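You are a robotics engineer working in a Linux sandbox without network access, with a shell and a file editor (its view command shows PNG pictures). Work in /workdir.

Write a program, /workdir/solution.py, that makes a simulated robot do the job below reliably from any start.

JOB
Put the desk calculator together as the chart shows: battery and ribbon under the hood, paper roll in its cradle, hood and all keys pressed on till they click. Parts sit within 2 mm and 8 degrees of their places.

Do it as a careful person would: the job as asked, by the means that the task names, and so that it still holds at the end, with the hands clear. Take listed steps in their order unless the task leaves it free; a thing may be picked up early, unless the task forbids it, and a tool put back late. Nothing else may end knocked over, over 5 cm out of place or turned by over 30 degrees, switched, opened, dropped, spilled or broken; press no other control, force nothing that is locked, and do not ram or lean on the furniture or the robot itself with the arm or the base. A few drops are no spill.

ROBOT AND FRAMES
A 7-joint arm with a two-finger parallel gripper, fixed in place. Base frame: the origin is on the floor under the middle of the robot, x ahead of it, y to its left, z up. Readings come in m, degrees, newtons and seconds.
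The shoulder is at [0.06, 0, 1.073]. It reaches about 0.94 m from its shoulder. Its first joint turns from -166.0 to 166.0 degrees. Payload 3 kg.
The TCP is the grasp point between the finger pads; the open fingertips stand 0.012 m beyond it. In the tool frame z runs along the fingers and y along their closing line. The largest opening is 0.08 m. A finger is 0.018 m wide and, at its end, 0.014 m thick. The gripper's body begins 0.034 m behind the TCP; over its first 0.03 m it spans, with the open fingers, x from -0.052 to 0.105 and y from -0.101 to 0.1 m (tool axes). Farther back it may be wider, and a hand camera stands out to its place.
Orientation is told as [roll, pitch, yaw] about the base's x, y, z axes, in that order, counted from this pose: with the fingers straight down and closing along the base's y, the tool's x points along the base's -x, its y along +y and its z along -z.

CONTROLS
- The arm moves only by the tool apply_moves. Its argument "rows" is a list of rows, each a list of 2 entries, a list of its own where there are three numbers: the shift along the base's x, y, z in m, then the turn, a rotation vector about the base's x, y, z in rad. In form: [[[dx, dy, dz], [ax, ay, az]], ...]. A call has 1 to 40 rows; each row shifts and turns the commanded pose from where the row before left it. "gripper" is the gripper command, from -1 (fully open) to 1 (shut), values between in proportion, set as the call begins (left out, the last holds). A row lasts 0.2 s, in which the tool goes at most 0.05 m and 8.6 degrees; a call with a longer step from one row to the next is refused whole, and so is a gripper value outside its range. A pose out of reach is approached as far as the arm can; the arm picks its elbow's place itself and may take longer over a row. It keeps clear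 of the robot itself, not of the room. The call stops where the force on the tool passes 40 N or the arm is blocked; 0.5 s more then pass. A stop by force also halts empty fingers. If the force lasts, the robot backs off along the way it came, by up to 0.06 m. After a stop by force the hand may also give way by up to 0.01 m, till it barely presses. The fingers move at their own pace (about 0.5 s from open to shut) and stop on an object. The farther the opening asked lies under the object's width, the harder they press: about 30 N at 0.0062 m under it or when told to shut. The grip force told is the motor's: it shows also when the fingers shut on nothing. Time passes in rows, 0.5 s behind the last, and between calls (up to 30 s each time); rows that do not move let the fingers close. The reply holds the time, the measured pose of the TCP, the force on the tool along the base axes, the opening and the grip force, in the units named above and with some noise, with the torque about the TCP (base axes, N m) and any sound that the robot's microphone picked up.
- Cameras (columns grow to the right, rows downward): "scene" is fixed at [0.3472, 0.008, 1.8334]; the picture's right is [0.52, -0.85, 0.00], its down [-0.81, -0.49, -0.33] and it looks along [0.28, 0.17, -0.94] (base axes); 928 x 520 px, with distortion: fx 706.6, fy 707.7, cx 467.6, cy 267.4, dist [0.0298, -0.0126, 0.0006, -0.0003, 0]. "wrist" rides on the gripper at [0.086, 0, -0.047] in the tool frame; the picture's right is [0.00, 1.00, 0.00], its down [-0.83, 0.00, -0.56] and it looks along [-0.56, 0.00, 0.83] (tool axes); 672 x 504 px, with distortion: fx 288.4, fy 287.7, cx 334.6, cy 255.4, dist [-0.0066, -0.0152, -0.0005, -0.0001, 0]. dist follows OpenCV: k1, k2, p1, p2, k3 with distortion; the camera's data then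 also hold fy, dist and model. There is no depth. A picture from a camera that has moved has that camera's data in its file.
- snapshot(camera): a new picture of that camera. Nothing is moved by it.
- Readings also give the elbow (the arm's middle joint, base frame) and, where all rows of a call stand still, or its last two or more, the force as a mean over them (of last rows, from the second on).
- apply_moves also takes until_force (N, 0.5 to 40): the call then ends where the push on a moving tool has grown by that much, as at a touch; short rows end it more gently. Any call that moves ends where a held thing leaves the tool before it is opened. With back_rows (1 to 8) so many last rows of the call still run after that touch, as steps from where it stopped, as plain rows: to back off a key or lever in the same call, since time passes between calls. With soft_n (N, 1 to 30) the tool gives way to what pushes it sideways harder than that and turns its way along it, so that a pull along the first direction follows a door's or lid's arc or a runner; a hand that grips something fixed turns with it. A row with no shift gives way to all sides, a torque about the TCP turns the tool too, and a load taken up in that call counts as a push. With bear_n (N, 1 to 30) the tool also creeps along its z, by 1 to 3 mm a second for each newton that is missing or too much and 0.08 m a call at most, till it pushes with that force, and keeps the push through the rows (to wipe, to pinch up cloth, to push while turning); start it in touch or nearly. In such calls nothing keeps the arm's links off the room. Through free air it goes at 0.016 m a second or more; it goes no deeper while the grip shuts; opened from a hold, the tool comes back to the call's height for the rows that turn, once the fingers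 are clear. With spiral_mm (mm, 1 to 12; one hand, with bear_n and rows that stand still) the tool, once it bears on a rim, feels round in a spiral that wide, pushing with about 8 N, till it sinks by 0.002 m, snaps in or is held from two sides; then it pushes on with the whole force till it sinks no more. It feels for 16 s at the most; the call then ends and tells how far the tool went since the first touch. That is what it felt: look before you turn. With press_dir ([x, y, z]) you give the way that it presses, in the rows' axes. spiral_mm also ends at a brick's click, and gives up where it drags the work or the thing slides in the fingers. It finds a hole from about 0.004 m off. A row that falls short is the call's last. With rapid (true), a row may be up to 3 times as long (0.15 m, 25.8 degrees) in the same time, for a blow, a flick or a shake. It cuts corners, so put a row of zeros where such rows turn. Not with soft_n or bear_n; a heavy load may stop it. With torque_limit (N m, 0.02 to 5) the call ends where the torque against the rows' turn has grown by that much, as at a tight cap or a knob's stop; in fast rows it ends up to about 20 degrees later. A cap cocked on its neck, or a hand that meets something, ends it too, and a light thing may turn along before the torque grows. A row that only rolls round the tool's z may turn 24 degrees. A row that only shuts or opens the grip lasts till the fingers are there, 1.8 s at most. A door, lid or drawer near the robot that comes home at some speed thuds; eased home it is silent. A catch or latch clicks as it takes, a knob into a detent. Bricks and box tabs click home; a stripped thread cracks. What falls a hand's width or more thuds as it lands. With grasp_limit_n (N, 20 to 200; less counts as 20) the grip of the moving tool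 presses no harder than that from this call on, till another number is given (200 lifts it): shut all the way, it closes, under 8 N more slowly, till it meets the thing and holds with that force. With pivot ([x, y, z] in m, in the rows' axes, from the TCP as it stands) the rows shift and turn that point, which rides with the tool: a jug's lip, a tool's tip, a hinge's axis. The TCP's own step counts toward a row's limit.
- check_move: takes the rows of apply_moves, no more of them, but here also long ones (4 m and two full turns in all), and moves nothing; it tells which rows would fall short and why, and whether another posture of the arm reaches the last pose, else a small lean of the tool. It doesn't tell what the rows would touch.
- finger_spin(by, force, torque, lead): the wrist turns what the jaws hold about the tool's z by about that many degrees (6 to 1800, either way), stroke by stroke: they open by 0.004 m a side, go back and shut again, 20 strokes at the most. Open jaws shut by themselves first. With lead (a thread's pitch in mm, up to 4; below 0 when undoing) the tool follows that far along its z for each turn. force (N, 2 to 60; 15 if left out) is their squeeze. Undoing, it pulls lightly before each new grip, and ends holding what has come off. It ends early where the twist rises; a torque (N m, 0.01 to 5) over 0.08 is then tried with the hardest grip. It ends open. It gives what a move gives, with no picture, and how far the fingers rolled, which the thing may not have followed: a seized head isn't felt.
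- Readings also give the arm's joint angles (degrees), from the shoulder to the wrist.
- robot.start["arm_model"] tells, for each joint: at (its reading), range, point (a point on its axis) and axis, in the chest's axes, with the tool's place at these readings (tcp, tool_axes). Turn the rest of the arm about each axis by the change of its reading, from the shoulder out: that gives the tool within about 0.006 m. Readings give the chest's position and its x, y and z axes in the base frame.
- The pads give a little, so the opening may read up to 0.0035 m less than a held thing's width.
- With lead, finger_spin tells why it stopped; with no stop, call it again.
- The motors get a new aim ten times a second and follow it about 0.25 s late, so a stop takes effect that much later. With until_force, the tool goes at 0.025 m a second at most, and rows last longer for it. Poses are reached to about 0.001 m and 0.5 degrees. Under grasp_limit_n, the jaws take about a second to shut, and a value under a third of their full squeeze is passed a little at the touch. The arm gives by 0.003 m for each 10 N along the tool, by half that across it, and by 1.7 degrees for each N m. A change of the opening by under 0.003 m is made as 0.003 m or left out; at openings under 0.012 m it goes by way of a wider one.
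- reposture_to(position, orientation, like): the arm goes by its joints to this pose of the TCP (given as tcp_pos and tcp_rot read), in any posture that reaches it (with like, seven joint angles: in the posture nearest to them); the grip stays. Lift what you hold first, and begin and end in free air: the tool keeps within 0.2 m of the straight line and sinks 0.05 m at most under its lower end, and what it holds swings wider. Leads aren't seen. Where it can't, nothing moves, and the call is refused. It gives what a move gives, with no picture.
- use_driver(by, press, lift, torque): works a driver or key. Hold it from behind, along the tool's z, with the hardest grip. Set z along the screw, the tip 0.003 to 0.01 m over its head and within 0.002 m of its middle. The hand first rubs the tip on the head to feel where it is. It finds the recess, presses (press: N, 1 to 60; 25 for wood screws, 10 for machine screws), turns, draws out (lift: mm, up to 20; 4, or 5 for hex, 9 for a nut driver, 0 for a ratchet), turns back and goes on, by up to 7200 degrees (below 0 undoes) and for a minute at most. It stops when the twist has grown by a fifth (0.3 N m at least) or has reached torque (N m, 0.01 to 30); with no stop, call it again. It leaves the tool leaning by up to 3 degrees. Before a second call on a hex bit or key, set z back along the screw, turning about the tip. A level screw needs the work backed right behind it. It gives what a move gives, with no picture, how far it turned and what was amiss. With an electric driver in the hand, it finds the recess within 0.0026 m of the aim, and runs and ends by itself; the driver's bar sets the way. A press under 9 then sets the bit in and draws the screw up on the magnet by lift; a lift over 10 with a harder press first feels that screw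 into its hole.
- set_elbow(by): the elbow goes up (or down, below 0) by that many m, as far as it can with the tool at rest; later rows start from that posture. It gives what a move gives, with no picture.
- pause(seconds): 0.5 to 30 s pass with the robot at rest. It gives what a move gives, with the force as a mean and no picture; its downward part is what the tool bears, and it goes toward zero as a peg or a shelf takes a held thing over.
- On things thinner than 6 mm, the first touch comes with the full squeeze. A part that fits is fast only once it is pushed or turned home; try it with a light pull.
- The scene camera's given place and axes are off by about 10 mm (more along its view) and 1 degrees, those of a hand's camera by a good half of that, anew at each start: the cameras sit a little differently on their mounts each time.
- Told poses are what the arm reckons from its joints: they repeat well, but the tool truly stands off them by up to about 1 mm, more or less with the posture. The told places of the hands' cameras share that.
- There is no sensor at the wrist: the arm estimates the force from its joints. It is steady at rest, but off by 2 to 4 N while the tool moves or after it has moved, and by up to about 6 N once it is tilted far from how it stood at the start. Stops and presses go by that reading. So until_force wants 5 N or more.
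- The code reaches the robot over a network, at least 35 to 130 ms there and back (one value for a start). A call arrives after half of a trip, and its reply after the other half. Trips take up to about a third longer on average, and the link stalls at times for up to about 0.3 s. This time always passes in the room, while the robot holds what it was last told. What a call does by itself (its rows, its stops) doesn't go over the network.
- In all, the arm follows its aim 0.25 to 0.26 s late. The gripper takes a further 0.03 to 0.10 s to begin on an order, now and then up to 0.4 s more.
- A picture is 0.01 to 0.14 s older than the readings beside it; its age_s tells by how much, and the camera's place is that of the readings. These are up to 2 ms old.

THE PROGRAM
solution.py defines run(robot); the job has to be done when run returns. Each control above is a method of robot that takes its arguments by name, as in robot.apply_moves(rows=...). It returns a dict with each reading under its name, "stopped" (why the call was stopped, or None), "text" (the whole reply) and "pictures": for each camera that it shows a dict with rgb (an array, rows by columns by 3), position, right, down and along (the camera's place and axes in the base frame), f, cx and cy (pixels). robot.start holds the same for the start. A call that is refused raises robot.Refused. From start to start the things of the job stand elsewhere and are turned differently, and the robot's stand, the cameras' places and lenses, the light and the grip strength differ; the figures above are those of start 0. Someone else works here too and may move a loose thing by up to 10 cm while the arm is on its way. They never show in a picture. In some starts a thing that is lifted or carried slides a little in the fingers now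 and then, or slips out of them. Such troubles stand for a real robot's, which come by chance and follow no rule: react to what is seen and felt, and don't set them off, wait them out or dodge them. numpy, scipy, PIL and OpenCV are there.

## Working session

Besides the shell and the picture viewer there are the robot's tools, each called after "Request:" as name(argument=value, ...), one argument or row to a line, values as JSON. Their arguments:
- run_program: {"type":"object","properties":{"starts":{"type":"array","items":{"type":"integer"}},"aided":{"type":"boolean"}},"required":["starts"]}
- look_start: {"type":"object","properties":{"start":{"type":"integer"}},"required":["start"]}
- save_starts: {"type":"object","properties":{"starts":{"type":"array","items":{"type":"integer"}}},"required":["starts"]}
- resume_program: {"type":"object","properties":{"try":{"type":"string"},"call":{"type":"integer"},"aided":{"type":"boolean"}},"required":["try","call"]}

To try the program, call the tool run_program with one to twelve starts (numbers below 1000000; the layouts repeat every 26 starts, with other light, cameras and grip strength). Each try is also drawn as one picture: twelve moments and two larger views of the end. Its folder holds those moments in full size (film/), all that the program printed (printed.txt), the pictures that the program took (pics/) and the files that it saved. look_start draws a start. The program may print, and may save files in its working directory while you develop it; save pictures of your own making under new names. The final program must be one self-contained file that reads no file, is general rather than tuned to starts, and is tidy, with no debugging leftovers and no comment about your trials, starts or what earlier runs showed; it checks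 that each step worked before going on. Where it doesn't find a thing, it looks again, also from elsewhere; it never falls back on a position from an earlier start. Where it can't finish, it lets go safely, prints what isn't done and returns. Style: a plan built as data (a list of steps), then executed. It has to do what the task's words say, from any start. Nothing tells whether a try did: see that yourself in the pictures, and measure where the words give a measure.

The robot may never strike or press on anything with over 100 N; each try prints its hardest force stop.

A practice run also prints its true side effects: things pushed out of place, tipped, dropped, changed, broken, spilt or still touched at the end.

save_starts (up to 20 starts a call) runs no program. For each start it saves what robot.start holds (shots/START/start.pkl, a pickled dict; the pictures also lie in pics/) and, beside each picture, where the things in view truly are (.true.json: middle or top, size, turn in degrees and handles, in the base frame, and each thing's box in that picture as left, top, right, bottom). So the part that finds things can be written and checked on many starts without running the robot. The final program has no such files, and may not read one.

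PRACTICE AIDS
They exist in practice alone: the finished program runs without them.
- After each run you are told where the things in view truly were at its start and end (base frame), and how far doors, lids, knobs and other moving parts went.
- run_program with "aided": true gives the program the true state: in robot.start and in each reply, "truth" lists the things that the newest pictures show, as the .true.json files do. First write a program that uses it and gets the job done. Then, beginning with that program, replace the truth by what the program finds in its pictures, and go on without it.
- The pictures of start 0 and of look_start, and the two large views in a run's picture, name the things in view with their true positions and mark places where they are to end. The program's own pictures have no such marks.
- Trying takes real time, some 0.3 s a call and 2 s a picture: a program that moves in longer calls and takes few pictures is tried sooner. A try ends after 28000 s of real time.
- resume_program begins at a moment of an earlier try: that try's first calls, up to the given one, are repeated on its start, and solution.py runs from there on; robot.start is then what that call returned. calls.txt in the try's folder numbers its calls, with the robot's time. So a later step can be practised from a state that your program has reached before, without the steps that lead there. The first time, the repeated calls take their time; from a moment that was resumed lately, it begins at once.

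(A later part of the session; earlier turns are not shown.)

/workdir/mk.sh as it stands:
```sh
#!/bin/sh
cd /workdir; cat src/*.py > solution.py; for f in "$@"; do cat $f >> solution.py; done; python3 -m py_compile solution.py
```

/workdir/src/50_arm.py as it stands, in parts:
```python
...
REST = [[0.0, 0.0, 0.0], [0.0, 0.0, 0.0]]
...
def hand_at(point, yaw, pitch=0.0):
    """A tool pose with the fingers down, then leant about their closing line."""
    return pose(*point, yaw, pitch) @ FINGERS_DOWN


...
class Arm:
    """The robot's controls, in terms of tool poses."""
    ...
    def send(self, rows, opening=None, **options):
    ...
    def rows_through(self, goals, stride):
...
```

```bash
cd /workdir; ./mk.sh dev/hooks.py
```

```text
(no output)
```

Request:
run_program(
  starts=[9],
  aided=true,
)

```text
start 9: the program ran to its end; ended at 885 s after 557 calls; force stops 0; side effects: none; picture: runs/008_start9/film.png
truly, at the start (base frame, m): desk calculator middle [0.474, 0.318, 0.813], turned -45.0 degrees; block battery middle [0.596, 0.031, 0.789], turned 141.0 degrees; ribbon cassette middle [0.661, 0.161, 0.789], turned -111.0 degrees; calculator paper roll middle [0.296, 0.421, 0.802], turned 26.0 degrees; seven keycap middle [0.437, 0.501, 0.787], turned -107.0 degrees; eight keycap middle [0.608, 0.212, 0.787], turned 84.0 degrees; nine keycap middle [0.378, 0.416, 0.787], turned -1.0 degrees; clear keycap middle [0.401, 0.527, 0.787], turned 109.0 degrees; four keycap middle [0.538, 0.181, 0.787], turned 90.0 degrees; five keycap middle [0.222, 0.468, 0.787], turned 152.0 degrees; six keycap middle [0.639, -0.007, 0.787], turned 89.0 degrees; subtotal keycap middle [0.597, 0.112, 0.787], turned -75.0 degrees;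 one keycap middle [0.244, 0.549, 0.787], turned -165.0 degrees; two keycap middle [0.638, 0.081, 0.787], turned -155.0 degrees; three keycap middle [0.305, 0.345, 0.787], turned 84.0 degrees; add keycap middle [0.351, 0.5, 0.787], turned 155.0 degrees
truly, at the end (base frame, m): desk calculator middle [0.474, 0.318, 0.813], turned -45.0 degrees; block battery middle [0.474, 0.226, 0.825], turned -45.0 degrees; ribbon cassette middle [0.511, 0.263, 0.825], turned -45.0 degrees; calculator paper roll middle [0.567, 0.319, 0.842], turned -45.0 degrees; seven keycap middle [0.431, 0.486, 0.787], turned -137.0 degrees; eight keycap middle [0.439, 0.357, 0.828], turned -45.0 degrees; nine keycap middle [0.459, 0.337, 0.828], turned -45.0 degrees; clear keycap middle [0.402, 0.518, 0.787], turned 139.0 degrees; four keycap middle [0.4, 0.357, 0.828], turned -45.0 degrees; five keycap middle [0.419, 0.337, 0.828], turned -45.0 degrees; six keycap middle [0.439, 0.318, 0.828], turned -45.0 degrees; subtotal keycap middle [0.459, 0.298, 0.828], turned -45.0 degrees; one keycap middle [0.237, 0.518, 0.787], turned -164.0 degrees; two keycap middle [0.642, 0.082, 0.787], turned -155.0 degrees; three keycap middle [0.419, 0.298, 0.828], turned -45.0 degrees; add keycap middle [0.429, 0.268, 0.828], turned -44.0 degrees
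the 7 does not go in
the 7 does not go in
the C does not go in
the C does not go in
the 4 does not go in
the ST does not go in
the 1 does not go in
the 1 does not go in
the 2 does not go in
the 2 does not go in
the 0 does not go in
a move was stopped: stopped in row 4: the held thing left the tool; the commanded pose is now the measured one
seated 13 real 1049
```

```bash
cd /workdir; sed -n 1,175p runs/008_start9/dev.txt | cut -c1-200
```

```text
 find_calculator real 0
   #2 t3 n7   [422.40 297.40 1039.80 | -0.1 -0.1 39.5] w79.9 g0 F [-1.8  1.  -0.8]  
   #3 look 0
     -> fit_calculator ('[0.95 3.05 -13.88 | -0.0 -0.0 -0.3]', 0.99, 160)
 calibrate real 5
   #4 t5 n6   [-20.09 -40.07 150.27 | 0.2 -0.0 82.1] w79.9 g0 F [-0.2  1.7 -0.1]  
   #5 look 1
   #6 t8 n12   [-19.88 -40.42 140.47 | -0.1 0.0 7.6] w79.9 g0 F [-2.1  2.1  0.5]  
   #7 look 2
   #8 t11 n8   [-20.40 -39.62 109.27 | -0.1 0.2 52.1] w79.9 g0 F [-1.4  0.8 -1.3]  
   #9 look 3
     -> fit_mount 0.14
   #10 t13 n7   [-26.65 -89.50 130.83 | 0.2 20.0 82.6] w79.9 g0 F [-1.1  1.8 -1.8]  
   #11 look 4
     -> fit_mount 0.13
   #12 t17 n13   [-20.16 -40.40 139.77 | 0.2 -0.1 156.9] w79.9 g0 F [-1.1  2.  -1.5]  
   #13 look 5
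     -> fit_mount 0.12
   #14 t20 n13   [-19.62 -40.76 149.23 | -0.3 0.1 -128.1] w79.9 g0 F [-1.4  1.6  0.3]  
   #15 look 6
     -> fit_mount 0.12
   #16 t26 n23   [-19.98 -41.27 120.15 | 0.0 -15.2 82.3] w79.9 g0 F [0.6 1.6 0.5]  
   #17 look 7
     -> fit_mount 0.13
     -> calibrate (array([ -0.55,   3.69, -12.25,  -0.79,   0.59,   0.12]), '[474.20 317.85 779.91 | 0.0 0.0 -45.0]', '[94.71 155.93 0.00 | 0.0 0.0 0.1]')
 survey real 29
   #18 t30 n14 op80  [-325.34 75.79 169.19 | -0.1 0.2 113.2] w79.9 g0 F [-1.2  1.8 -0.6]  
   #19 look 8
   #20 t33 n8 op80  [-324.20 -44.49 170.09 | 0.2 -0.3 118.8] w79.9 g0 F [-1.2  2.  -0.5]  
   #21 look 9
   #22 t35 n8 op80  [-185.18 -44.84 169.99 | 0.1 0.2 103.9] w79.9 g0 F [-1.8  3.  -0.8]  
   #23 look 10
   #24 t37 n8 op80  [-184.63 76.00 169.99 | -0.3 -0.1 101.3] w79.9 g0 F [-0.9  2.6 -0.2]  
   #25 look 11
   #26 t40 n11 op80  [-4.83 -104.54 170.09 | 0.1 0.3 81.1] w79.9 g0 F [-1.8  1.8 -0.2]  
   #27 look 12
   #28 t42 n10 op80  [195.10 -43.63 170.39 | 0.1 0.0 61.0] w79.9 g0 F [-0.6  1.9 -0. ]  
   #29 look 13
   #30 t44 n7 op80  [194.24 76.23 169.89 | -0.1 -0.2 65.9] w79.9 g0 F [-1.8  1.3  0.2]  
   #31 look 14
   #32 t47 n8 op80  [344.85 75.30 169.79 | -0.1 0.0 55.6] w79.9 g0 F [0.1 1.7 0.1]  
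   #33 look 15
   #34 t49 n7 op80  [345.22 -43.63 169.59 | 0.2 0.1 48.8] w79.9 g0 F [-1.   1.4 -0.7]  
   #35 look 16
   #36 t51 n8 op80  [474.62 -43.42 170.69 | 0.0 -0.2 41.0] w79.9 g0 F [-1.2  2.1 -0.4]  
   #37 look 17
   #38 t53 n7 op80  [458.69 58.56 169.59 | 0.1 0.2 47.6] w79.9 g0 F [-0.8  0.9  0.1]  
   #39 look 18
     -> notice ribbon:0.95 0:0.96 C:0.94 3:0.91 8:0.98 2:0.92 battery:0.80 hood:0.93 00:0.91 ADD:0.95 7:0.95 roll:0.99 4:0.92 5:0.97 ST:0.89 9:0.94 1:0.96 6:0.76
 install:battery real 68
  pick:battery real 68
   approach:battery real 68
     -> plan_grip ('[0.00 0.00 20.90 | 0.0 0.0 -90.0]', True, 38)
   #40 t64 n12 op38  [287.69 -114.67 121.59 | -0.2 -0.1 96.0] w38.1 g0 F [-0.2  2.5  0. ]  
   #41 look 19
     -> notice ribbon:0.98 2:0.98 ST:0.92 6:0.95 battery:0.95 4:0.93
   #42 t67 n4   [288.40 -114.95 54.99 | 0.0 0.1 96.0] w38.1 g0 F [-0.5  1.2 -0.4]  
   #43 look 20
     -> examine ('battery', np.float64(0.94), '[0.13 -0.09 -0.28 | -0.1 -0.1 0.3]')
   #44 t70 n11  {'until_force': 7.0} [289.39 -115.23 20.99 | -0.1 0.1 96.0] w38.1 g0 F [-0.4  2.6  1.4]  
   #45 t71 n2   [287.76 -114.74 21.19 | 0.0 0.1 96.0] w38.1 g0 F [-0.7  2.1  1.5]  
   #46 t72 n1 op0  [287.83 -114.81 21.19 | 0.1 -0.4 96.0] w25.5 g36 F [-0.6  2.1  0.9]  
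     -> pick [-0.00 -0.08 21.13 | 0.0 0.0 -90.0] from [597.11 32.87 779.97 | -0.2 -0.1 141.1]
  set_down real 84
   #47 t74 n9   [285.15 -110.85 32.49 | 0.0 0.2 126.3] w25.5 g36 F [-1.2  2.  -1.9]  
   #48 t76 n7  {'until_force': 6} [284.16 -110.71 21.09 | 0.4 -0.3 126.3] w25.5 g36 F [-1.8  1.8  1.1]  
   #49 t77 n1 op36  [284.09 -110.78 21.09 | 0.4 -0.3 126.3] w35.5 g0 F [-1.9  1.9 -0. ]  
   #50 t78 n3   [284.16 -110.99 61.09 | 0.4 -0.3 126.3] w35.5 g0 F [-1.6  0.3 -1.3]  
  pick:battery real 92
   approach:battery real 92
     -> plan_grip ('[0.00 0.00 20.90 | 0.0 0.0 90.0]', True, 38)
   #51 t85 n30 op38  [283.66 -110.49 120.99 | -0.1 0.1 -54.2] w38.5 g0 F [-1.   2.3 -0.1]  
   #52 look 21
     -> notice 6:0.85 2:0.98 ST:0.97 battery:0.94
   #53 t87 n4   [283.73 -112.26 54.09 | 0.0 0.1 -53.7] w38.5 g0 F [-1.   2.2  0. ]  
   #54 look 22
     -> examine ('battery', np.float64(0.95), '[-0.16 -0.38 1.00 | -0.0 0.0 -0.1]')
   #55 t90 n10  {'until_force': 7.0} [283.45 -111.27 20.49 | 0.0 0.1 -53.7] w38.5 g0 F [-0.8  1.   0.9]  
   #56 t91 n2   [283.17 -111.13 22.09 | 0.0 0.1 -53.7] w38.5 g0 F [-1.3  1.5  0.1]  
   #57 t92 n1 op0  [283.10 -111.20 22.09 | 0.0 0.1 -54.2] w25.5 g36 F [-1.3  1.6  0.7]  
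     -> pick [-0.00 -0.28 21.82 | 0.0 0.0 90.0] from [596.24 38.78 780.18 | -0.0 0.1 171.2]
  insert:battery real 105
   #58 t98 n26   [65.76 -67.95 80.59 | -0.1 -0.1 90.5] w25.5 g36 F [-1.5  2.2 -0.7]  
   #59 look 23
     -> fit_calculator ('[-0.25 -0.26 0.34 | -0.0 0.0 0.1]', 0.96, 99)
     -> fit_part ('[-0.32 -0.60 0.93 | 0.9 -0.2 -0.2]', 1.0, 0.74)
   #60 t99 n2   [65.18 -68.36 73.66 | -0.1 -0.1 89.7] w25.5 g36 F [-1.9  2.4  0.3]  
   #61 t100 n2   [65.11 -67.72 70.76 | -0.1 -0.1 89.7] w25.5 g36 F [-1.6  1.9  0.4]  
   #62 t101 n2   [65.19 -67.65 67.06 | 0.3 0.1 90.2] w25.5 g36 F [-2.3  1.6  0.4]  
   #63 t103 n7  {'until_force': 9} [65.26 -67.58 58.76 | 0.3 0.1 90.2] w25.5 g36 F [-1.4  2.  -1.7]  
   #64 t104 n1 op32  [65.19 -67.65 58.76 | -0.1 -0.1 90.2] w32.6 g0 F [-1.6  2.2 -0.6]  
  press:battery real 120
   #65 t105 n2   [64.69 -67.44 73.46 | -0.1 -0.1 90.2] w32.6 g0 F [-1.2  1.8  0.1]  
   #66 t106 n2   [64.76 -67.37 73.46 | -0.1 -0.1 90.2] w32.6 g0 F [-1.2  2.   0.2]  
   #67 t107 n1 op0  [64.83 -67.30 73.36 | 0.3 0.1 90.2] w0.0 g28 F [-1.2  1.6  0.3]  
   #68 t108 n5  {'until_force': 6} [65.19 -67.79 65.76 | -0.1 -0.1 90.2] w0.0 g28 F [-1.3  2.3  0.5]  
   #69 t110 n4   [65.26 -67.72 65.46 | -0.1 -0.1 90.2] w0.0 g28 F [-3.   1.7  5.8]  
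   #70 t111 n4   [65.26 -67.72 65.46 | -0.1 -0.1 90.2] w0.0 g28 F [-4.6  0.9 10.8]  
   #71 t112 n5   [65.37 -68.02 122.46 | -0.1 -0.1 90.2] w0.0 g28 F [-0.9  1.9 -1. ]  
   #72 look 24
     -> fit_part ('[-0.35 -0.87 0.43 | 0.1 0.1 0.1]', 0.81, 0.97)
 install:ribbon real 130
  pick:ribbon real 130
   approach:ribbon real 130
     -> plan_grip ('[0.00 0.00 20.90 | 0.0 0.0 90.0]', True, 41)
   #73 t116 n13 op41  [242.48 22.63 120.48 | -0.2 0.1 24.1] w41.4 g0 F [-1.6  2.1  0.3]  
   #74 look 25
     -> notice ribbon:0.96 8:0.98 2:0.93 ST:0.95 6:0.87
   #75 t118 n4   [242.14 18.90 56.07 | 0.2 0.3 24.1] w41.4 g0 F [-1.   2.7 -1. ]  
   #76 look 26
     -> examine ('ribbon', np.float64(0.96), '[-0.13 0.12 -0.24 | 0.0 -0.0 -0.1]')
   #77 t122 n11  {'until_force': 7.0} [242.80 19.97 22.08 | 0.2 -0.2 24.1] w41.4 g0 F [-1.2  1.9  0.1]  
   #78 t123 n2   [242.73 20.04 21.98 | -0.3 -0.2 24.1] w41.4 g0 F [-0.7  2.2  0. ]  
   #79 t124 n1 op0  [242.44 19.62 21.88 | -0.3 -0.2 24.1] w29.2 g36 F [-0.9  2.2 -0.2]  
     -> pick [0.00 0.39 20.85 | 0.0 0.0 90.0] from [659.68 160.89 781.25 | 0.0 -0.0 -110.7]
  insert:ribbon real 142
   #80 t127 n15   [64.91 -13.35 79.58 | 0.1 0.4 90.1] w29.2 g36 F [-1.8  2.1 -0.9]  
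   #81 look 27
     -> fit_calculator ('[0.14 0.06 -0.11 | -0.0 0.0 -0.1]', 0.97, 110)
     -> fit_part ('[0.13 -0.36 1.49 | 0.9 -0.3 -0.4]', 0.55, 0.71)
   #82 t128 n2   [63.84 -13.81 73.32 | -0.3 -0.3 90.2] w29.2 g36 F [-0.5  0.6 -1.1]  
   #83 t129 n2   [66.03 -14.45 68.82 | 0.2 -0.0 90.2] w29.2 g36 F [ 0.1  1.7 -0.1]  
   #84 t130 n2   [64.55 -13.95 66.72 | 0.0 0.4 89.7] w29.2 g37 F [-0.1  1.4  0.4]  
   #85 t132 n7  {'until_force': 9} [65.27 -13.95 57.92 | -0.3 -0.0 89.8] w29.2 g36 F [-2.3 -1.5  2.3]  
   #86 t133 n1 op36  [64.70 -12.96 58.02 | -0.3 -0.0 89.8] w36.3 g0 F [-0.9  0.4  1.4]  
  press:ribbon real 154
   #87 t134 n2   [64.97 -13.24 72.42 | -0.3 -0.0 89.8] w36.3 g0 F [-0.2  0.7  0.6]  
   #88 t135 n2   [65.25 -14.23 73.42 | -0.3 -0.0 89.8] w36.3 g0 F [0.4 1.1 0.1]  
   #89 t136 n1 op0  [65.32 -14.30 73.42 | 0.0 -0.5 89.8] w0.0 g28 F [0.5 1.3 0.1]  
   #90 t138 n5  {'until_force': 6} [65.33 -14.59 66.22 | 0.2 0.2 89.8] w0.0 g28 F [-0.2  1.8  0.7]  stopped in row 5: the force on the tool changed by as much as was asked; the commanded pose now lies
   #91 t139 n4   [65.33 -14.58 66.12 | 0.1 0.1 89.8] w0.0 g27 F [-1.7  1.1  5.6]  
   #92 t140 n4   [65.26 -14.66 66.12 | 0.0 0.1 89.8] w0.0 g28 F [-3.5  0.3 10.5]  
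   #93 t142 n5   [64.63 -14.53 123.02 | 0.2 0.2 89.8] w0.0 g27 F [-0.8  1.4 -0.2]  
   #94 look 28
     -> fit_part ('[-0.21 0.70 0.49 | -0.0 -0.1 0.0]', 0.57, 0.87)
 install:hood real 164
  pick:hood real 164
   approach:hood real 164
     -> plan_grip ('[0.00 0.00 24.70 | 0.0 0.0 90.0]', True, 63)
   #95 t145 n14 op63  [383.24 24.72 125.05 | -0.0 -0.1 163.0] w63.3 g0 F [-0.2  1.3  0.5]  
   #96 look 29
     -> notice 0:0.86 hood:0.92 6:0.89 2:0.82
   #97 t148 n4   [383.01 25.16 64.55 | -0.0 -0.1 163.0] w63.3 g0 F [-2.3  1.9 -1.5]  
   #98 look 30
     -> examine ('hood', 0.89, '[0.16 0.02 -0.18 | 0.1 -0.1 0.1]')
   #99 t151 n12  {'until_force': 7.0} [384.26 24.96 25.76 | -0.0 -0.1 162.5] w63.3 g0 F [-2.1  1.3 -0.5]  
   #100 t152 n2   [384.33 24.75 24.86 | -0.0 -0.1 163.0] w63.3 g0 F [-1.4  1.7  0. ]  
   #101 t153 n1 op0  [384.47 24.75 24.86 | -0.0 -0.1 163.0] w51.1 g36 F [-1.5  1.6 -0.2]  
     -> pick [-0.00 -0.61 24.27 | 0.0 0.0 90.0] from [763.33 64.44 780.33 | 0.2 -0.1 27.9]
  insert:hood real 177
   #102 t158 n20   [63.79 -41.11 83.21 | 0.2 0.2 90.1] w51.1 g36 F [-0.1  1.7  0.2]  
   #103 look 31
     -> fit_calculator ('[-0.04 0.15 -0.05 | -0.0 0.0 0.0]', 0.89, 64)
     -> fit_part ('[-0.38 -0.44 -0.24 | -0.1 -0.3 -0.1]', 0.77, -0.01)
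   #104 t159 n2   [64.73 -40.78 76.58 | -0.3 -0.0 89.6] w51.1 g36 F [-0.4  1.5 -0.8]  
   #105 t160 n2   [65.66 -40.28 72.78 | -0.3 -0.0 90.1] w51.1 g35 F [-0.2  1.8 -0.6]  
   #106 t161 n2   [64.81 -40.85 70.28 | 0.2 0.2 90.1] w51.1 g36 F [-0.3  0.9 -0.4]  
   #107 t163 n8  {'until_force': 9} [65.24 -40.42 61.78 | 0.0 0.1 89.6] w51.1 g36 F [-0.1  1.6  3.4]  
   #108 t164 n1 op58  [65.10 -40.70 60.68 | 0.0 0.1 89.6] w58.1 g0 F [-0.2  1.6  1.1]  
  press:hood real 192
   #109 t165 n2   [65.29 -40.64 81.38 | 0.0 -0.2 89.6] w58.1 g0 F [-1.6  1.1 -0.7]  
   #110 t166 n2   [65.22 -40.57 80.18 | 0.0 -0.2 89.7] w58.1 g0 F [-1.1  1.2 -0.6]  
   #111 t167 n1 op0  [65.22 -40.57 80.18 | 0.0 -0.2 89.7] w0.0 g24 F [-1.1  1.2 -0.6]  
   #112 t169 n5  {'until_force': 6} [64.38 -39.86 75.88 | -0.2 0.3 89.7] w0.0 g25 F [-2.1  2.   0.2]  stopped in row 5: the force on the tool changed by as much as was asked; the commanded pose now li
   #113 t170 n4   [64.45 -39.79 75.78 | -0.2 0.3 89.7] w0.0 g25 F [-3.   0.9  3.8]  
   #114 t171 n4   [64.52 -39.58 75.68 | -0.3 0.3 89.7] w0.0 g25 F [-4.4  0.1  8.8]  
   #115 t173 n4   [64.52 -39.58 75.58 | -0.3 0.3 89.7] w0.0 g24 F [-6.1 -0.7 13.7]  
   #116 t174 n4   [64.24 -40.00 74.68 | -0.2 0.2 89.7] w0.0 g25 F [-8.7 -2.3 17.1] snap 
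   #117 t176 n5   [65.45 -39.60 127.38 | -0.2 0.2 89.7] w0.0 g25 F [-1.4  0.7 -0.7]  
   #118 look 32
     -> fit_part ('[-0.09 -1.07 1.23 | -0.5 0.1 -0.4]', 0.8, -0.33)
 install:roll real 207
  pick:roll real 207
   approach:roll real 207
     -> plan_grip ('[0.00 0.00 41.00 | 0.0 0.0 90.0]', True, 69)
```

View /workdir/runs/008_start9/film.png

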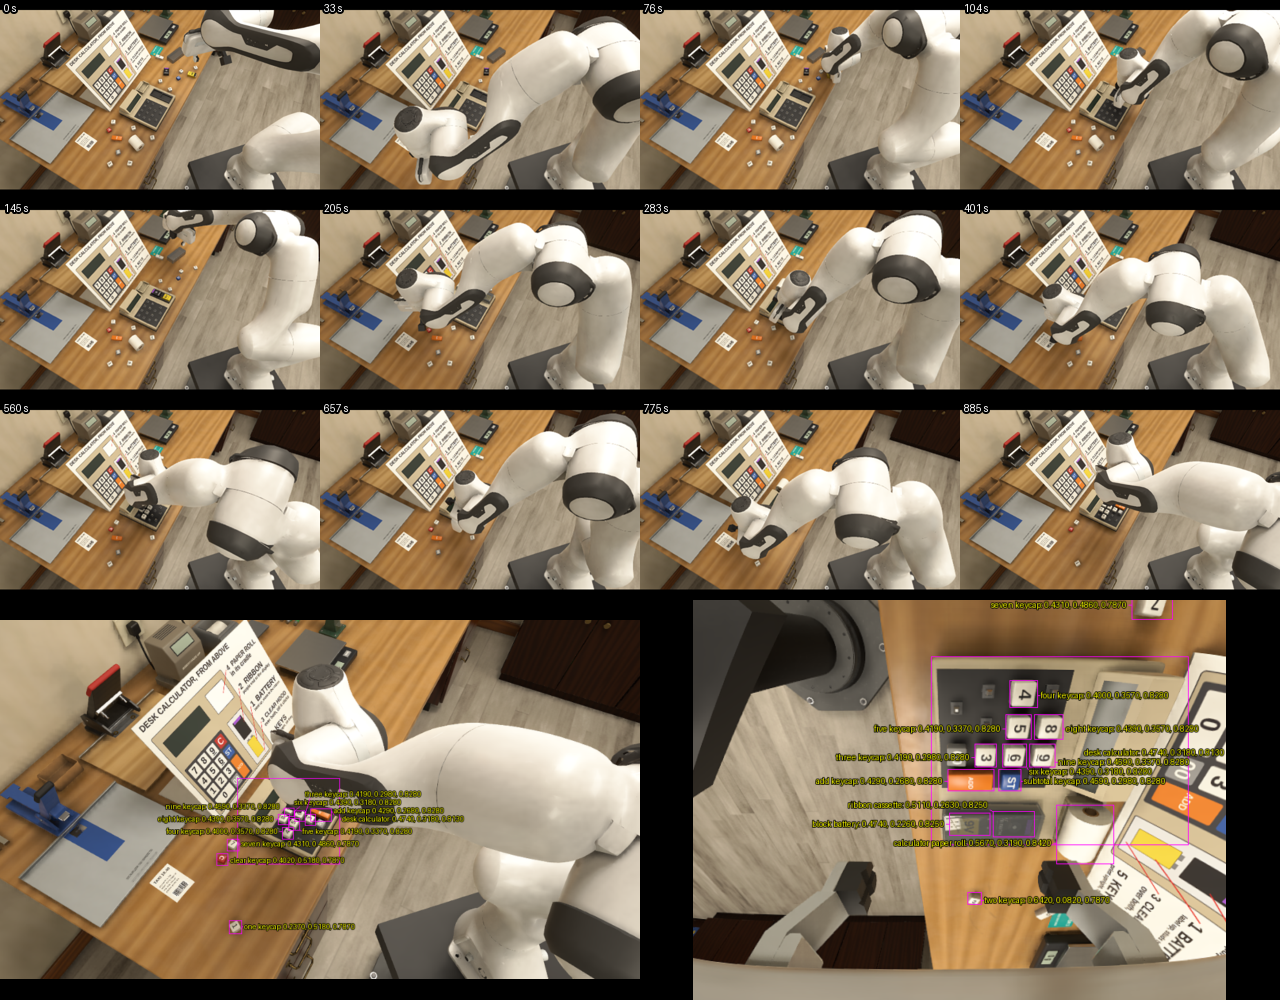

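```bash
cd /workdir; sed -n '176,$p' runs/008_start9/dev.txt | awk '/insert:/{p=1} /install:|withdraw/{p=0} p' | grep -v 'look\|op0\|press:' | sed 's/the force on the tool changed.*//; s/{.until_force.: /{/' | cut -c1-130 | head -150
```

```text
  insert:roll real 219
   #126 t192 n19   [65.05 65.77 112.62 | -0.4 0.2 90.4] w56.2 g36 F [ 0.3  2.4 -2.1]  
     -> fit_calculator ('[0.11 -0.23 -0.03 | 0.0 0.0 -0.0]', 0.98, 44)
     -> fit_part ('[-0.33 1.84 -1.85 | 5.5 -0.3 -0.1]', 0.97, 0.01)
   #128 t193 n2   [64.72 66.51 107.25 | 0.2 -0.0 90.0] w56.2 g36 F [ 0.3  2.1 -0.5]  
   #129 t194 n2   [64.87 65.95 102.35 | -0.2 -0.2 90.0] w56.2 g36 F [ 0.4  1.  -1.1]  
   #130 t195 n2   [65.23 65.88 99.15 | 0.2 -0.0 90.0] w56.2 g36 F [0.5 0.8 0.1]  
   #131 t198 n13  {9} [64.97 66.31 83.65 | 0.1 -0.1 90.0] w56.2 g36 F [0.9 3.2 5. ]  
   #132 t200 n1 op63  [64.90 66.38 83.65 | 0.2 -0.0 90.0] w63.3 g0 F [0.8 1.4 0.8]  
   #133 t202 n5   [65.30 65.01 154.75 | -0.5 0.1 89.5] w63.3 g0 F [-2.6  1.5  0.4]  
     -> fit_part ('[-0.43 0.07 0.85 | 0.1 -0.0 0.0]', 1.0, 0.03)
  insert:7 real 250
   #142 t216 n16   [-81.14 0.81 85.94 | 0.0 -9.9 89.8] w18.1 g36 F [-0.1  1.8 -0.4]  
     -> fit_calculator ('[0.14 0.49 -0.20 | 0.0 -0.0 -0.1]', 0.99, 76)
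     -> fit_part ('[-0.19 4.11 -1.04 | 0.5 -0.3 0.2]', 0.94, 0.66)
   #144 t217 n2   [-80.75 1.98 79.67 | 0.0 -9.9 89.9] w18.1 g36 F [-1.7  1.3 -0.2]  
   #145 t218 n2   [-81.81 1.20 76.07 | 0.0 -9.9 90.4] w18.1 g36 F [-0.7  1.7  0.5]  
   #146 t219 n2   [-80.39 0.63 73.17 | -0.5 -10.1 90.0] w18.1 g36 F [-1.   0.5 -0.2]  
   #147 t221 n7  {9} [-80.88 0.99 68.07 | 0.0 -9.9 89.9] w18.1 g36 F [-1.3  0.8  0.6]  stopped in row 6: 
     TROUBLE insert:7 the 7 does not go in
  insert:7 real 285
   #160 t245 n20   [-81.67 1.20 85.77 | 0.1 -9.8 89.9] w18.1 g36 F [-1.   1.   0.1]  
     -> fit_calculator ('[0.05 -0.19 -0.03 | 0.0 -0.0 0.0]', 1.0, 76)
     -> fit_part ('[-0.14 3.32 -1.62 | -0.1 0.1 -0.0]', 0.89, 0.65)
   #162 t246 n2   [-80.37 1.06 78.41 | -0.1 -10.3 90.3] w18.1 g36 F [-1.1  1.3 -0.5]  
   #163 t247 n2   [-81.78 1.48 75.31 | 0.4 -10.1 90.2] w18.1 g36 F [-0.4  1.   0.5]  
   #164 t248 n2   [-80.93 1.62 71.91 | -0.3 -9.8 89.8] w18.1 g36 F [-1.4  0.5  0.3]  
   #165 t249 n7  {9} [-80.78 1.34 68.41 | -0.3 -9.8 89.8] w18.1 g37 F [-1.3  0.8  1. ]  stopped in row 5: 
     TROUBLE insert:7 the 7 does not go in
  insert:8 real 324
   #178 t281 n25   [-52.80 -0.93 85.74 | 0.0 -19.9 90.4] w18.1 g36 F [ 0.9  1.1 -0.4]  
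     -> fit_calculator ('[-0.22 -0.12 0.10 | 0.0 -0.0 -0.0]', 0.94, 74)
     -> fit_part ('[-0.67 -2.03 0.21 | -2.4 -0.5 -0.4]', 0.95, 0.61)
   #180 t282 n2   [-52.64 -1.02 79.54 | 0.3 -20.4 89.9] w18.1 g36 F [0.4 2.  0.8]  
   #181 t283 n2   [-53.77 0.40 75.14 | 0.1 -19.9 90.0] w18.1 g36 F [-0.2  1.9  0.6]  
   #182 t284 n2   [-52.85 -1.23 72.54 | 0.1 -19.9 89.9] w18.1 g36 F [ 0.1  3.1 -0.2]  
   #183 t286 n7  {9} [-52.84 -0.38 64.44 | 0.1 -19.9 90.0] w18.1 g36 F [ 0.   3.  -0.2]  
   #184 t286 n1 op25  [-52.98 -0.52 64.44 | -0.4 -20.1 90.1] w25.2 g0 F [-0.8  3.  -0.2]  
   #185 t287 n2   [-52.64 -0.45 75.24 | -0.4 -20.2 90.1] w25.2 g0 F [-1.4  1.9 -1.9]  
   #186 t289 n4   [-53.35 3.08 80.44 | 0.1 0.3 89.7] w25.2 g0 F [-1.5  0.5 -2.4]  
   #188 t292 n9  {6} [-53.27 3.44 68.64 | 0.1 0.2 89.7] w0.0 g26 F [-0.8  0.9  0.1]  stopped in row 8: 
   #189 t293 n4   [-53.34 3.79 68.54 | 0.1 0.1 90.2] w0.0 g27 F [-1.4  0.5  4.9]  
   #190 t294 n4   [-53.13 3.72 68.44 | 0.2 -0.0 90.3] w0.0 g27 F [-1.8  1.1  8.8]  
   #191 t296 n4   [-53.20 3.79 68.24 | 0.1 0.1 90.2] w0.0 g26 F [-4.3 -2.3 14.3]  
   #192 t297 n4   [-53.48 3.51 67.24 | 0.2 0.2 90.3] w0.0 g27 F [-5.7 -3.  17.4] snap 
   #193 t299 n4   [-52.95 2.65 120.64 | -0.1 -0.4 89.7] w0.0 g27 F [-1.1  1.8 -2.1]  
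     -> fit_part ('[-0.03 -0.52 1.12 | -0.2 -0.5 0.3]', 1.0, 0.96)
  insert:9 real 367
   #202 t312 n12   [-25.42 3.01 86.36 | -0.1 -0.3 0.4] w17.8 g36 F [-0.8  2.6 -0.9]  
     -> fit_calculator ('[0.21 -0.03 0.07 | -0.0 -0.1 0.0]', 1.0, 96)
     -> fit_part ('[-0.85 -0.48 1.05 | 0.2 0.3 0.3]', 1.0, 0.82)
   #204 t313 n2   [-25.52 2.76 79.12 | 0.3 0.0 -0.1] w17.8 g36 F [-1.2  2.  -0.6]  
   #205 t314 n2   [-25.17 3.26 76.22 | -0.4 0.2 -0.1] w17.8 g36 F [-1.1  0.8 -0.7]  
   #206 t315 n2   [-25.74 3.40 73.42 | 0.3 0.0 -0.1] w17.8 g36 F [-1.3  1.2 -0.6]  
   #207 t317 n8  {9} [-25.46 2.98 63.92 | -0.2 -0.3 0.0] w17.8 g36 F [-2.   2.1  1.3]  
   #208 t318 n1 op25  [-25.39 2.91 63.92 | -0.2 -0.3 0.0] w24.8 g0 F [-2.   2.3  0.6]  
   #209 t319 n2   [-25.03 2.13 74.42 | -0.2 -0.3 0.0] w24.8 g0 F [-1.7  1.1  0.3]  
   #210 t320 n2   [-25.31 3.40 80.02 | 0.3 0.0 0.0] w24.8 g0 F [-1.   1.6 -0.2]  
   #212 t323 n8  {6} [-24.32 3.40 68.72 | -0.2 0.1 0.0] w0.0 g28 F [-1.3  1.6  1.6]  stopped in row 8: 
   #213 t325 n4   [-24.39 3.47 68.62 | -0.1 0.1 0.0] w0.0 g28 F [-2.4  0.8  5.4]  
   #214 t326 n4   [-24.39 3.47 68.52 | -0.1 0.1 0.0] w0.0 g28 F [-3.8 -0.4 10.2]  
   #215 t327 n4   [-24.25 3.47 68.42 | -0.1 0.2 0.0] w0.0 g28 F [-5.2 -1.6 15. ]  
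   #216 t329 n4   [-24.18 3.54 68.22 | -0.1 0.2 0.0] w0.0 g28 F [-6.6 -2.5 19.6]  
   #217 t330 n4   [-24.32 3.54 67.12 | -0.1 0.2 0.0] w0.0 g28 F [-7.2 -2.4 21.1] snap 
   #218 t331 n4   [-24.93 2.75 118.32 | -0.2 0.1 0.0] w0.0 g28 F [-1.8  0.8 -0.4]  
     -> fit_part ('[-1.40 -0.02 2.12 | 0.5 -0.1 0.3]', 1.0, 0.89)
  insert:C real 411
   #227 t350 n28   [4.75 2.48 86.11 | 0.2 10.2 -0.1] w18.1 g36 F [-1.3  1.5 -0.4]  
     -> fit_calculator ('[-0.20 0.05 -0.07 | 0.0 -0.0 0.0]', 1.0, 105)
     -> fit_part ('[-1.96 -0.13 0.59 | 0.2 3.6 0.0]', 1.0, 0.95)
   #229 t352 n2   [4.56 3.32 79.57 | -0.2 10.1 -0.2] w18.1 g36 F [-2.1  2.4 -0.3]  
   #230 t353 n2   [4.70 3.46 75.27 | -0.0 9.7 -0.1] w18.1 g36 F [-1.4  2.4 -0.1]  
   #231 t354 n2   [5.05 2.82 72.97 | 0.2 10.3 0.4] w18.1 g36 F [-1.3  2.   0.1]  
   #232 t356 n8  {9} [5.89 3.39 67.67 | -0.1 10.0 -0.2] w18.1 g35 F [-0.7  0.8 -0.7]  stopped in row 8: 
     TROUBLE insert:C the C does not go in
  insert:C real 456
   #245 t390 n31   [1.67 1.83 85.78 | -0.1 -0.1 179.9] w17.8 g36 F [-0.6  1.8 -0.5]  
     -> fit_calculator ('[-0.01 0.22 0.49 | -0.0 0.0 0.1]', 0.99, 80)
     -> fit_part ('[-1.08 0.03 0.31 | 0.1 -0.7 -0.0]', 0.95, 0.95)
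   #247 t391 n2   [2.78 2.45 78.99 | -0.1 -0.0 -179.6] w17.8 g36 F [-2.6  2.8 -0.6]  
   #248 t392 n2   [2.22 3.73 75.99 | -0.1 -0.0 179.9] w17.8 g36 F [-2.5  2.2  0.4]  
   #249 t392 n2   [2.57 3.51 71.69 | 0.4 0.2 179.9] w17.8 g36 F [-1.8  2.7 -0.6]  
   #250 t394 n7  {9} [3.55 2.52 67.68 | -0.2 0.1 179.9] w17.8 g36 F [-0.5  1.3 -0.9]  stopped in row 7: 
     TROUBLE insert:C the C does not go in
  insert:4 real 497
   #263 t426 n26   [-83.92 -24.06 85.46 | 0.2 -20.0 -0.2] w18.5 g36 F [-0.9  1.9 -0.7]  
     -> fit_calculator ('[-0.10 0.00 -0.52 | 0.0 0.0 -0.0]', 0.99, 76)
     -> fit_part ('[-3.07 0.13 0.53 | 0.0 2.0 0.4]', 0.96, 0.62)
   #265 t427 n2   [-85.10 -24.78 79.27 | 0.2 -20.1 -0.1] w18.5 g36 F [-1.2  2.2 -0.6]  
   #266 t428 n2   [-83.83 -24.92 74.57 | -0.3 -20.3 0.5] w18.5 g36 F [-1.7  2.7  0.2]  
   #267 t428 n2   [-84.68 -25.35 72.37 | -0.1 -19.6 -0.1] w18.5 g36 F [-1.5  2.3 -0.7]  
   #268 t430 n7  {9} [-83.91 -24.43 67.97 | 0.2 -20.0 -0.1] w18.5 g36 F [-1.9  2.4  0.7]  stopped in row 7: 
     TROUBLE insert:4 the 4 does not go in
  insert:4 real 538
   #281 t456 n26   [-85.17 -25.84 85.27 | 0.3 -20.4 0.3] w18.5 g36 F [-1.3  2.   0.1]  
     -> fit_calculator ('[0.06 -0.15 0.12 | 0.0 0.0 -0.0]', 0.99, 75)
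     -> fit_part ('[0.27 0.10 -0.30 | 0.3 1.0 -0.1]', 0.79, 0.67)
   #283 t457 n2   [-84.55 -24.84 79.03 | -0.0 -19.9 -0.1] w18.5 g36 F [-1.5  0.9  1.1]  
   #284 t458 n2   [-83.77 -24.49 75.23 | -0.0 -19.9 -0.1] w18.5 g37 F [-1.7  1.7  0.4]  
   #285 t459 n2   [-84.20 -25.76 71.73 | -0.0 -20.0 -0.1] w18.5 g36 F [-1.5  1.6 -0.1]  
   #286 t461 n7  {9} [-83.85 -24.56 63.33 | -0.1 -20.1 0.4] w18.5 g36 F [-2.3  0.   1.7]  
   #287 t462 n1 op26  [-84.42 -24.56 63.23 | -0.1 -20.1 0.4] w25.5 g0 F [-1.8  2.2  1.2]  
   #288 t463 n2   [-84.34 -24.35 74.23 | -0.1 -20.0 0.4] w25.5 g0 F [-1.   2.   0.9]  
   #289 t464 n4   [-81.51 -25.34 79.53 | -0.0 -0.1 0.3] w25.5 g0 F [-1.5  1.8 -0.8]  
   #291 t468 n8  {6} [-80.81 -24.78 68.53 | -0.0 -0.1 0.3] w0.0 g25 F [0.  2.8 0.8]  stopped in row 8: 
   #292 t469 n4   [-80.81 -24.78 68.43 | -0.0 -0.1 0.3] w0.0 g25 F [-1.1  1.8  5.1]  
   #293 t470 n4   [-80.81 -24.78 68.23 | -0.0 -0.1 0.3] w0.0 g26 F [-2.4  0.4 10.8]  
   #294 t472 n4   [-80.60 -25.27 67.43 | -0.0 -0.1 0.3] w0.0 g25 F [-3.3 -0.2 13.6] snap 
   #295 t473 n4   [-81.35 -24.33 122.13 | -0.0 -0.1 0.3] w0.0 g25 F [-1.5  2.  -0.3]  
     -> fit_part ('[-1.41 -0.00 2.27 | 0.1 -0.2 0.4]', 1.0, 0.94)
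  insert:5 real 581
   #304 t494 n33   [-51.53 -25.77 86.42 | 0.2 0.1 0.3] w17.8 g35 F [-1.1  2.7 -1. ]  
     -> fit_calculator ('[0.11 -0.15 0.22 | -0.0 -0.0 -0.0]', 0.99, 73)
     -> fit_part ('[-0.80 -0.10 0.02 | 0.2 -0.0 0.2]', 0.95, 0.71)
   #306 t495 n2   [-53.03 -25.24 78.40 | -0.3 -0.1 -0.2] w17.8 g36 F [-0.9  2.9 -1.7]  
   #307 t496 n2   [-51.61 -24.53 75.90 | 0.2 0.1 -0.2] w17.8 g36 F [-1.5  3.6 -0.1]  
   #308 t497 n2   [-53.10 -25.45 72.40 | -0.3 -0.1 0.3] w17.8 g36 F [-0.5  3.7 -1.4]  
   #309 t498 n4  {9} [-52.25 -24.60 67.60 | 0.4 -0.3 -0.2] w17.8 g36 F [ 0.6  2.2 -0.9]  
   #310 t500 n1 op25  [-52.18 -24.68 67.60 | 0.4 -0.3 -0.2] w24.8 g0 F [ 0.5  2.6 -1. ]  
   #311 t501 n2   [-52.39 -24.46 79.00 | 0.4 -0.3 -0.1] w24.8 g0 F [-0.1  1.9 -1.9]  
   #312 t502 n2   [-53.17 -25.24 80.00 | 0.2 0.1 -0.1] w24.8 g0 F [-0.8  0.9 -1.8]  
   #314 t505 n8  {6} [-52.68 -25.45 68.20 | -0.1 0.0 -0.2] w0.0 g28 F [-1.1  0.3  1. ]  stopped in row 8: 
   #315 t506 n4   [-52.68 -25.45 68.10 | -0.1 0.0 -0.2] w0.0 g28 F [-2.  -0.6  5.6]  
   #316 t507 n4   [-52.68 -25.45 67.90 | -0.1 0.0 -0.2] w0.0 g28 F [-3.2 -1.8 11.4]  
   #317 t509 n4   [-52.18 -25.52 67.10 | -0.1 0.0 -0.2] w0.0 g28 F [-4.4 -2.8 15.8] snap 
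   #318 t510 n5   [-53.07 -24.45 122.30 | -0.1 0.0 -0.2] w0.0 g28 F [-1.9  1.1 -2.7]  
     -> fit_part ('[-0.97 0.38 1.83 | 0.3 -0.8 0.2]', 1.0, 0.95)
  insert:6 real 620
   #327 t528 n25   [-25.73 -24.81 86.09 | -0.1 -0.3 0.0] w17.8 g36 F [-1.   2.5  0.5]  
     -> fit_calculator ('[-0.17 0.09 -0.15 | 0.0 0.0 -0.0]', 1.0, 80)
     -> fit_part ('[-2.62 -0.07 0.89 | -0.0 2.4 0.3]', 0.95, 0.81)
   #329 t529 n2   [-25.76 -24.98 79.84 | -0.1 -0.3 0.0] w17.8 g36 F [-1.1  1.8 -0.2]  
   #330 t530 n2   [-25.69 -24.48 76.04 | 0.1 0.4 0.0] w17.8 g36 F [-1.2  1.7 -2. ]  
   #331 t531 n2   [-25.20 -24.98 73.14 | 0.3 -0.1 0.0] w17.8 g36 F [-1.3  2.  -1.5]  
   #332 t532 n5  {9} [-24.71 -25.05 67.54 | -0.1 -0.4 -0.1] w17.8 g36 F [ 1.6  0.1 -0.4]  
   #333 t534 n1 op25  [-24.99 -25.19 67.44 | -0.3 0.0 -0.1] w24.8 g0 F [-0.3  1.6 -0.9]  
   #334 t535 n2   [-24.91 -25.12 78.04 | -0.3 0.1 -0.1] w24.8 g0 F [-0.9  1.2 -0.2]  
   #335 t536 n2   [-25.19 -24.55 80.44 | 0.1 -0.1 -0.1] w24.8 g0 F [-0.5  1.8 -0.1]  
   #337 t539 n9  {6} [-25.27 -24.77 68.44 | 0.1 -0.1 -0.1] w0.0 g28 F [-0.6  1.3  1.2]  stopped in row 9: 
   #338 t540 n4   [-25.20 -24.70 68.24 | 0.1 -0.1 -0.1] w0.0 g28 F [-1.7  0.8  6.6]  
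   #339 t542 n4   [-25.20 -24.70 68.14 | 0.1 -0.1 -0.1] w0.0 g28 F [-3.6 -0.  12.5]  
   #340 t543 n4   [-25.20 -24.70 68.04 | 0.1 -0.1 -0.1] w0.0 g28 F [-5.  -0.8 18.2]  
   #341 t544 n4   [-25.27 -24.91 67.14 | 0.1 0.0 -0.1] w0.0 g29 F [-6.4 -1.3 21.1] snap 
   #342 t546 n4   [-25.10 -24.89 119.84 | 0.1 -0.1 -0.1] w0.0 g28 F [-1.4  0.9 -0.6]  
     -> fit_part ('[-1.07 0.07 2.09 | 0.6 1.2 0.1]', 1.0, 0.9)
  insert:ST real 660
   #351 t560 n17   [2.60 -24.46 85.82 | -0.2 0.2 0.0] w18.5 g36 F [-0.2  2.1  1. ]  
     -> fit_calculator ('[0.01 -0.03 0.13 | -0.0 0.0 0.1]', 1.0, 93)
     -> fit_part ('[-1.20 -0.31 1.17 | 0.6 0.6 0.2]', 1.0, 0.92)
   #353 t561 n2   [2.84 -25.72 79.19 | 0.2 0.1 0.2] w18.5 g36 F [-0.9  2.7 -0.9]  
```

```bash
cd /workdir; sed -n '176,$p' runs/008_start9/dev.txt | awk '/approach:/{p=1} /insert:|set_down/{p=0} p||/fit_part/' | grep -v 'look\|notice' | sed 's/the force on the tool changed.*//; s/{.until_force.: /{/; s/ F \[.*//' | cut -c1-130 | sed -n 10,75p
cat > dev/e5.py <<'E'

def run(robot):
    arm=Arm(robot); rng=np.random.default_rng(0)
    out=open('dev.txt','w')
    cmd=[arm.tool]
    def go(label,rows,**k):
        arm.send(rows,**k)
        for s,t in rows:
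            c=cmd[0].copy(); c[:3,3]+=s; c[:3,:3]=Rotation.from_rotvec(t).as_matrix()@c[:3,:3]; cmd[0]=c
        T=arm.tool; e=(T[:3,3]-cmd[0][:3,3])*1e3; r=np.degrees(Rotation.from_matrix(T[:3,:3]@cmd[0][:3,:3].T).as_rotvec())
        print(label,np.round(e,1),np.round(r,1),file=out,flush=True)
    go('to',arm.rows_through([hand_at([0.47,0.3,0.98],50)],0.04)+[REST]*2)
    for i in range(3): go('rest',[REST])
    for i in range(8): go('down3',[[[0,0,-0.003],[0,0,0]],REST])
    for i in range(6): go('down1.5x3',[[[0,0,-0.0015],[0,0,0]]]*3+[REST])
    for i in range(8): go('rand',[[list(rng.uniform(-0.02,0.02,3)),list(rng.uniform(-0.05,0.05,3))],REST])
    for i in range(10): go('x.3',[[[0.0003,0,0],[0,0,0]],REST])
    for i in range(8): go('yaw.15',[[[0,0,0],[0,0,0.0026]],REST])
    for i in range(8): go('x.3down2',[[[0.0003,0,-0.002],[0,0,0]],REST])
    for i in range(3): go('up10',[[[0,0,0.01],[0,0,0]],REST])
    for i in range(3): go('rest',[REST]*3)
    for i in range(6): go('slow',[[[0,0,-0.0005],[0,0,0]]]*6+[REST])
E
./mk.sh dev/e5.py
```

```text
   #141 t212 n1 op0  [-156.59 102.47 21.39 | -0.0 -10.1 27.9] w18.1 g36
     -> pick [-0.00 -1.89 21.48 | 0.0 -10.0 90.0] from [436.98 500.81 780.12 | -0.0 -0.0 -107.1]
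     -> fit_part ('[-0.19 4.11 -1.04 | 0.5 -0.3 0.2]', 0.94, 0.66)
   approach:7 real 275
     -> plan_grip ('[-0.00 -1.65 20.96 | 0.0 -10.0 90.0]', True, 31)
   #153 t234 n6 op31  [-152.72 90.83 121.03 | -0.2 -9.8 -2.0] w31.1 g0
   #155 t236 n4   [-151.38 88.31 49.83 | 0.2 -10.2 -2.0] w31.1 g0
     -> examine ('7', np.float64(0.94), '[0.14 -0.70 1.11 | -0.0 -0.0 0.1]')
   #157 t238 n9  {7.0} [-151.92 88.74 22.23 | 0.2 -10.2 -1.5] w31.1 g0
   #158 t239 n2   [-152.27 88.81 21.13 | -0.5 -10.0 -1.4] w31.1 g0
   #159 t240 n1 op0  [-152.27 88.81 21.23 | -0.5 -10.0 -1.4] w18.1 g36
     -> pick [-0.00 -1.78 20.37 | 0.0 -10.0 90.0] from [430.60 486.89 780.73 | -0.0 -0.1 -136.4]
     -> fit_part ('[-0.14 3.32 -1.62 | -0.1 0.1 -0.0]', 0.89, 0.65)
   approach:8 real 310
     -> plan_grip ('[-0.00 -3.25 20.53 | 0.0 -20.0 90.0]', True, 31)
   #171 t268 n35 op31  [172.39 20.78 122.43 | 0.3 -20.0 -141.6] w30.7 g0
   #173 t270 n4   [170.61 22.07 51.53 | -0.2 -20.1 -141.5] w30.7 g0
     -> examine ('8', np.float64(0.84), '[0.10 -0.07 0.10 | -0.0 -0.0 0.5]')
   #175 t273 n10  {7.0} [171.13 22.29 20.93 | -0.1 -20.1 -141.0] w30.7 g0
   #176 t274 n2   [171.27 22.29 21.93 | -0.1 -19.6 -141.0] w30.7 g0
   #177 t275 n1 op0  [171.27 22.29 21.93 | -0.1 -19.6 -141.0] w18.1 g36
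     -> pick [-0.00 -3.59 20.97 | 0.0 -20.0 90.0] from [607.62 212.70 780.63 | -0.0 -0.0 84.0]
     -> fit_part ('[-0.67 -2.03 0.21 | -2.4 -0.5 -0.4]', 0.95, 0.61)
     -> fit_part ('[-0.03 -0.52 1.12 | -0.2 -0.5 0.3]', 1.0, 0.96)
   approach:9 real 357
     -> plan_grip ('[0.00 0.00 21.10 | 0.0 0.0 0.0]', True, 25)
   #195 t302 n11 op25  [-138.51 1.23 120.88 | -0.0 0.1 44.5] w25.2 g0
   #197 t304 n4   [-138.18 0.82 51.48 | -0.0 0.1 44.0] w25.2 g0
     -> examine ('9', np.float64(0.97), '[0.08 0.16 -0.18 | 0.0 0.0 0.1]')
   #199 t307 n10  {7.0} [-138.51 1.60 21.68 | -0.0 0.1 44.0] w25.2 g0
   #200 t308 n2   [-138.30 0.54 21.88 | -0.0 0.1 44.0] w25.2 g0
   #201 t309 n1 op0  [-138.16 0.68 21.68 | -0.0 0.1 43.5] w17.8 g36
     -> pick [-0.41 0.00 21.62 | 0.0 0.0 0.0] from [377.12 416.31 780.28 | 0.1 -0.0 -1.1]
     -> fit_part ('[-0.85 -0.48 1.05 | 0.2 0.3 0.3]', 1.0, 0.82)
     -> fit_part ('[-1.40 -0.02 2.12 | 0.5 -0.1 0.3]', 1.0, 0.89)
   approach:C real 398
     -> plan_grip ('[1.65 0.00 20.96 | 0.0 10.0 0.0]', True, 31)
   #220 t337 n25 op31  [-202.21 99.54 120.24 | 0.2 10.0 155.4] w31.1 g0
   #222 t340 n4   [-201.54 96.73 49.54 | 0.1 9.8 154.3] w31.1 g0
     -> examine ('C', np.float64(0.97), '[-0.18 0.00 0.52 | 0.0 0.1 0.1]')
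   #224 t342 n10  {7.0} [-202.41 98.29 20.44 | 0.1 9.8 154.3] w31.1 g0
   #225 t343 n2   [-202.41 96.87 20.84 | -0.3 10.1 154.2] w31.1 g0
   #226 t344 n1 op0  [-202.48 96.94 20.84 | -0.3 10.1 154.2] w18.1 g36
     -> pick [1.82 0.00 21.27 | 0.0 10.0 0.0] from [400.69 527.75 779.44 | 0.0 0.1 109.2]
     -> fit_part ('[-1.96 -0.13 0.59 | 0.2 3.6 0.0]', 1.0, 0.95)
   approach:C real 442
     -> plan_grip ('[0.00 0.00 21.10 | 0.0 0.0 180.0]', True, 31)
   #238 t375 n30 op31  [-192.40 91.99 120.37 | -0.0 0.1 4.0] w30.3 g0
   #240 t378 n4   [-190.84 90.07 51.07 | -0.0 0.1 4.5] w30.3 g0
     -> examine ('C', np.float64(0.96), '[0.26 0.09 0.69 | 0.0 0.0 0.1]')
   #242 t381 n10  {7.0} [-191.87 90.91 22.87 | -0.0 0.1 4.5] w30.3 g0
   #243 t382 n2   [-191.16 90.06 21.77 | -0.0 0.1 4.0] w30.3 g0
   #244 t383 n1 op0  [-191.23 90.13 21.87 | -0.0 0.1 4.0] w17.8 g36
     -> pick [-0.52 0.00 20.98 | 0.0 0.0 180.0] from [402.37 517.22 780.52 | 0.0 0.1 139.4]
     -> fit_part ('[-1.08 0.03 0.31 | 0.1 -0.7 -0.0]', 0.95, 0.95)
   approach:4 real 485
     -> plan_grip ('[-3.25 0.00 20.53 | 0.0 -20.0 0.0]', True, 25)
   #256 t413 n23 op25  [143.77 -52.82 120.18 | -0.1 -20.0 135.6] w24.4 g0
   #258 t415 n4   [144.13 -54.80 51.38 | 0.0 -20.0 135.0] w24.4 g0
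     -> examine ('4', np.float64(0.92), '[0.27 0.23 -0.33 | 0.1 0.1 0.2]')
   #260 t418 n10  {7.0} [144.39 -54.24 20.58 | 0.0 -20.0 135.0] w24.4 g0
   #261 t419 n2   [144.39 -54.24 20.68 | 0.0 -20.0 135.0] w24.4 g0
   #262 t420 n1 op0  [144.32 -54.17 20.48 | 0.0 -20.0 135.0] w18.5 g35
     -> pick [-3.43 0.00 20.79 | 0.0 -20.0 0.0] from [537.85 181.03 780.41 | 0.1 0.1 90.1]
     -> fit_part ('[-3.07 0.13 0.53 | 0.0 2.0 0.4]', 0.96, 0.62)
   approach:4 real 529
```

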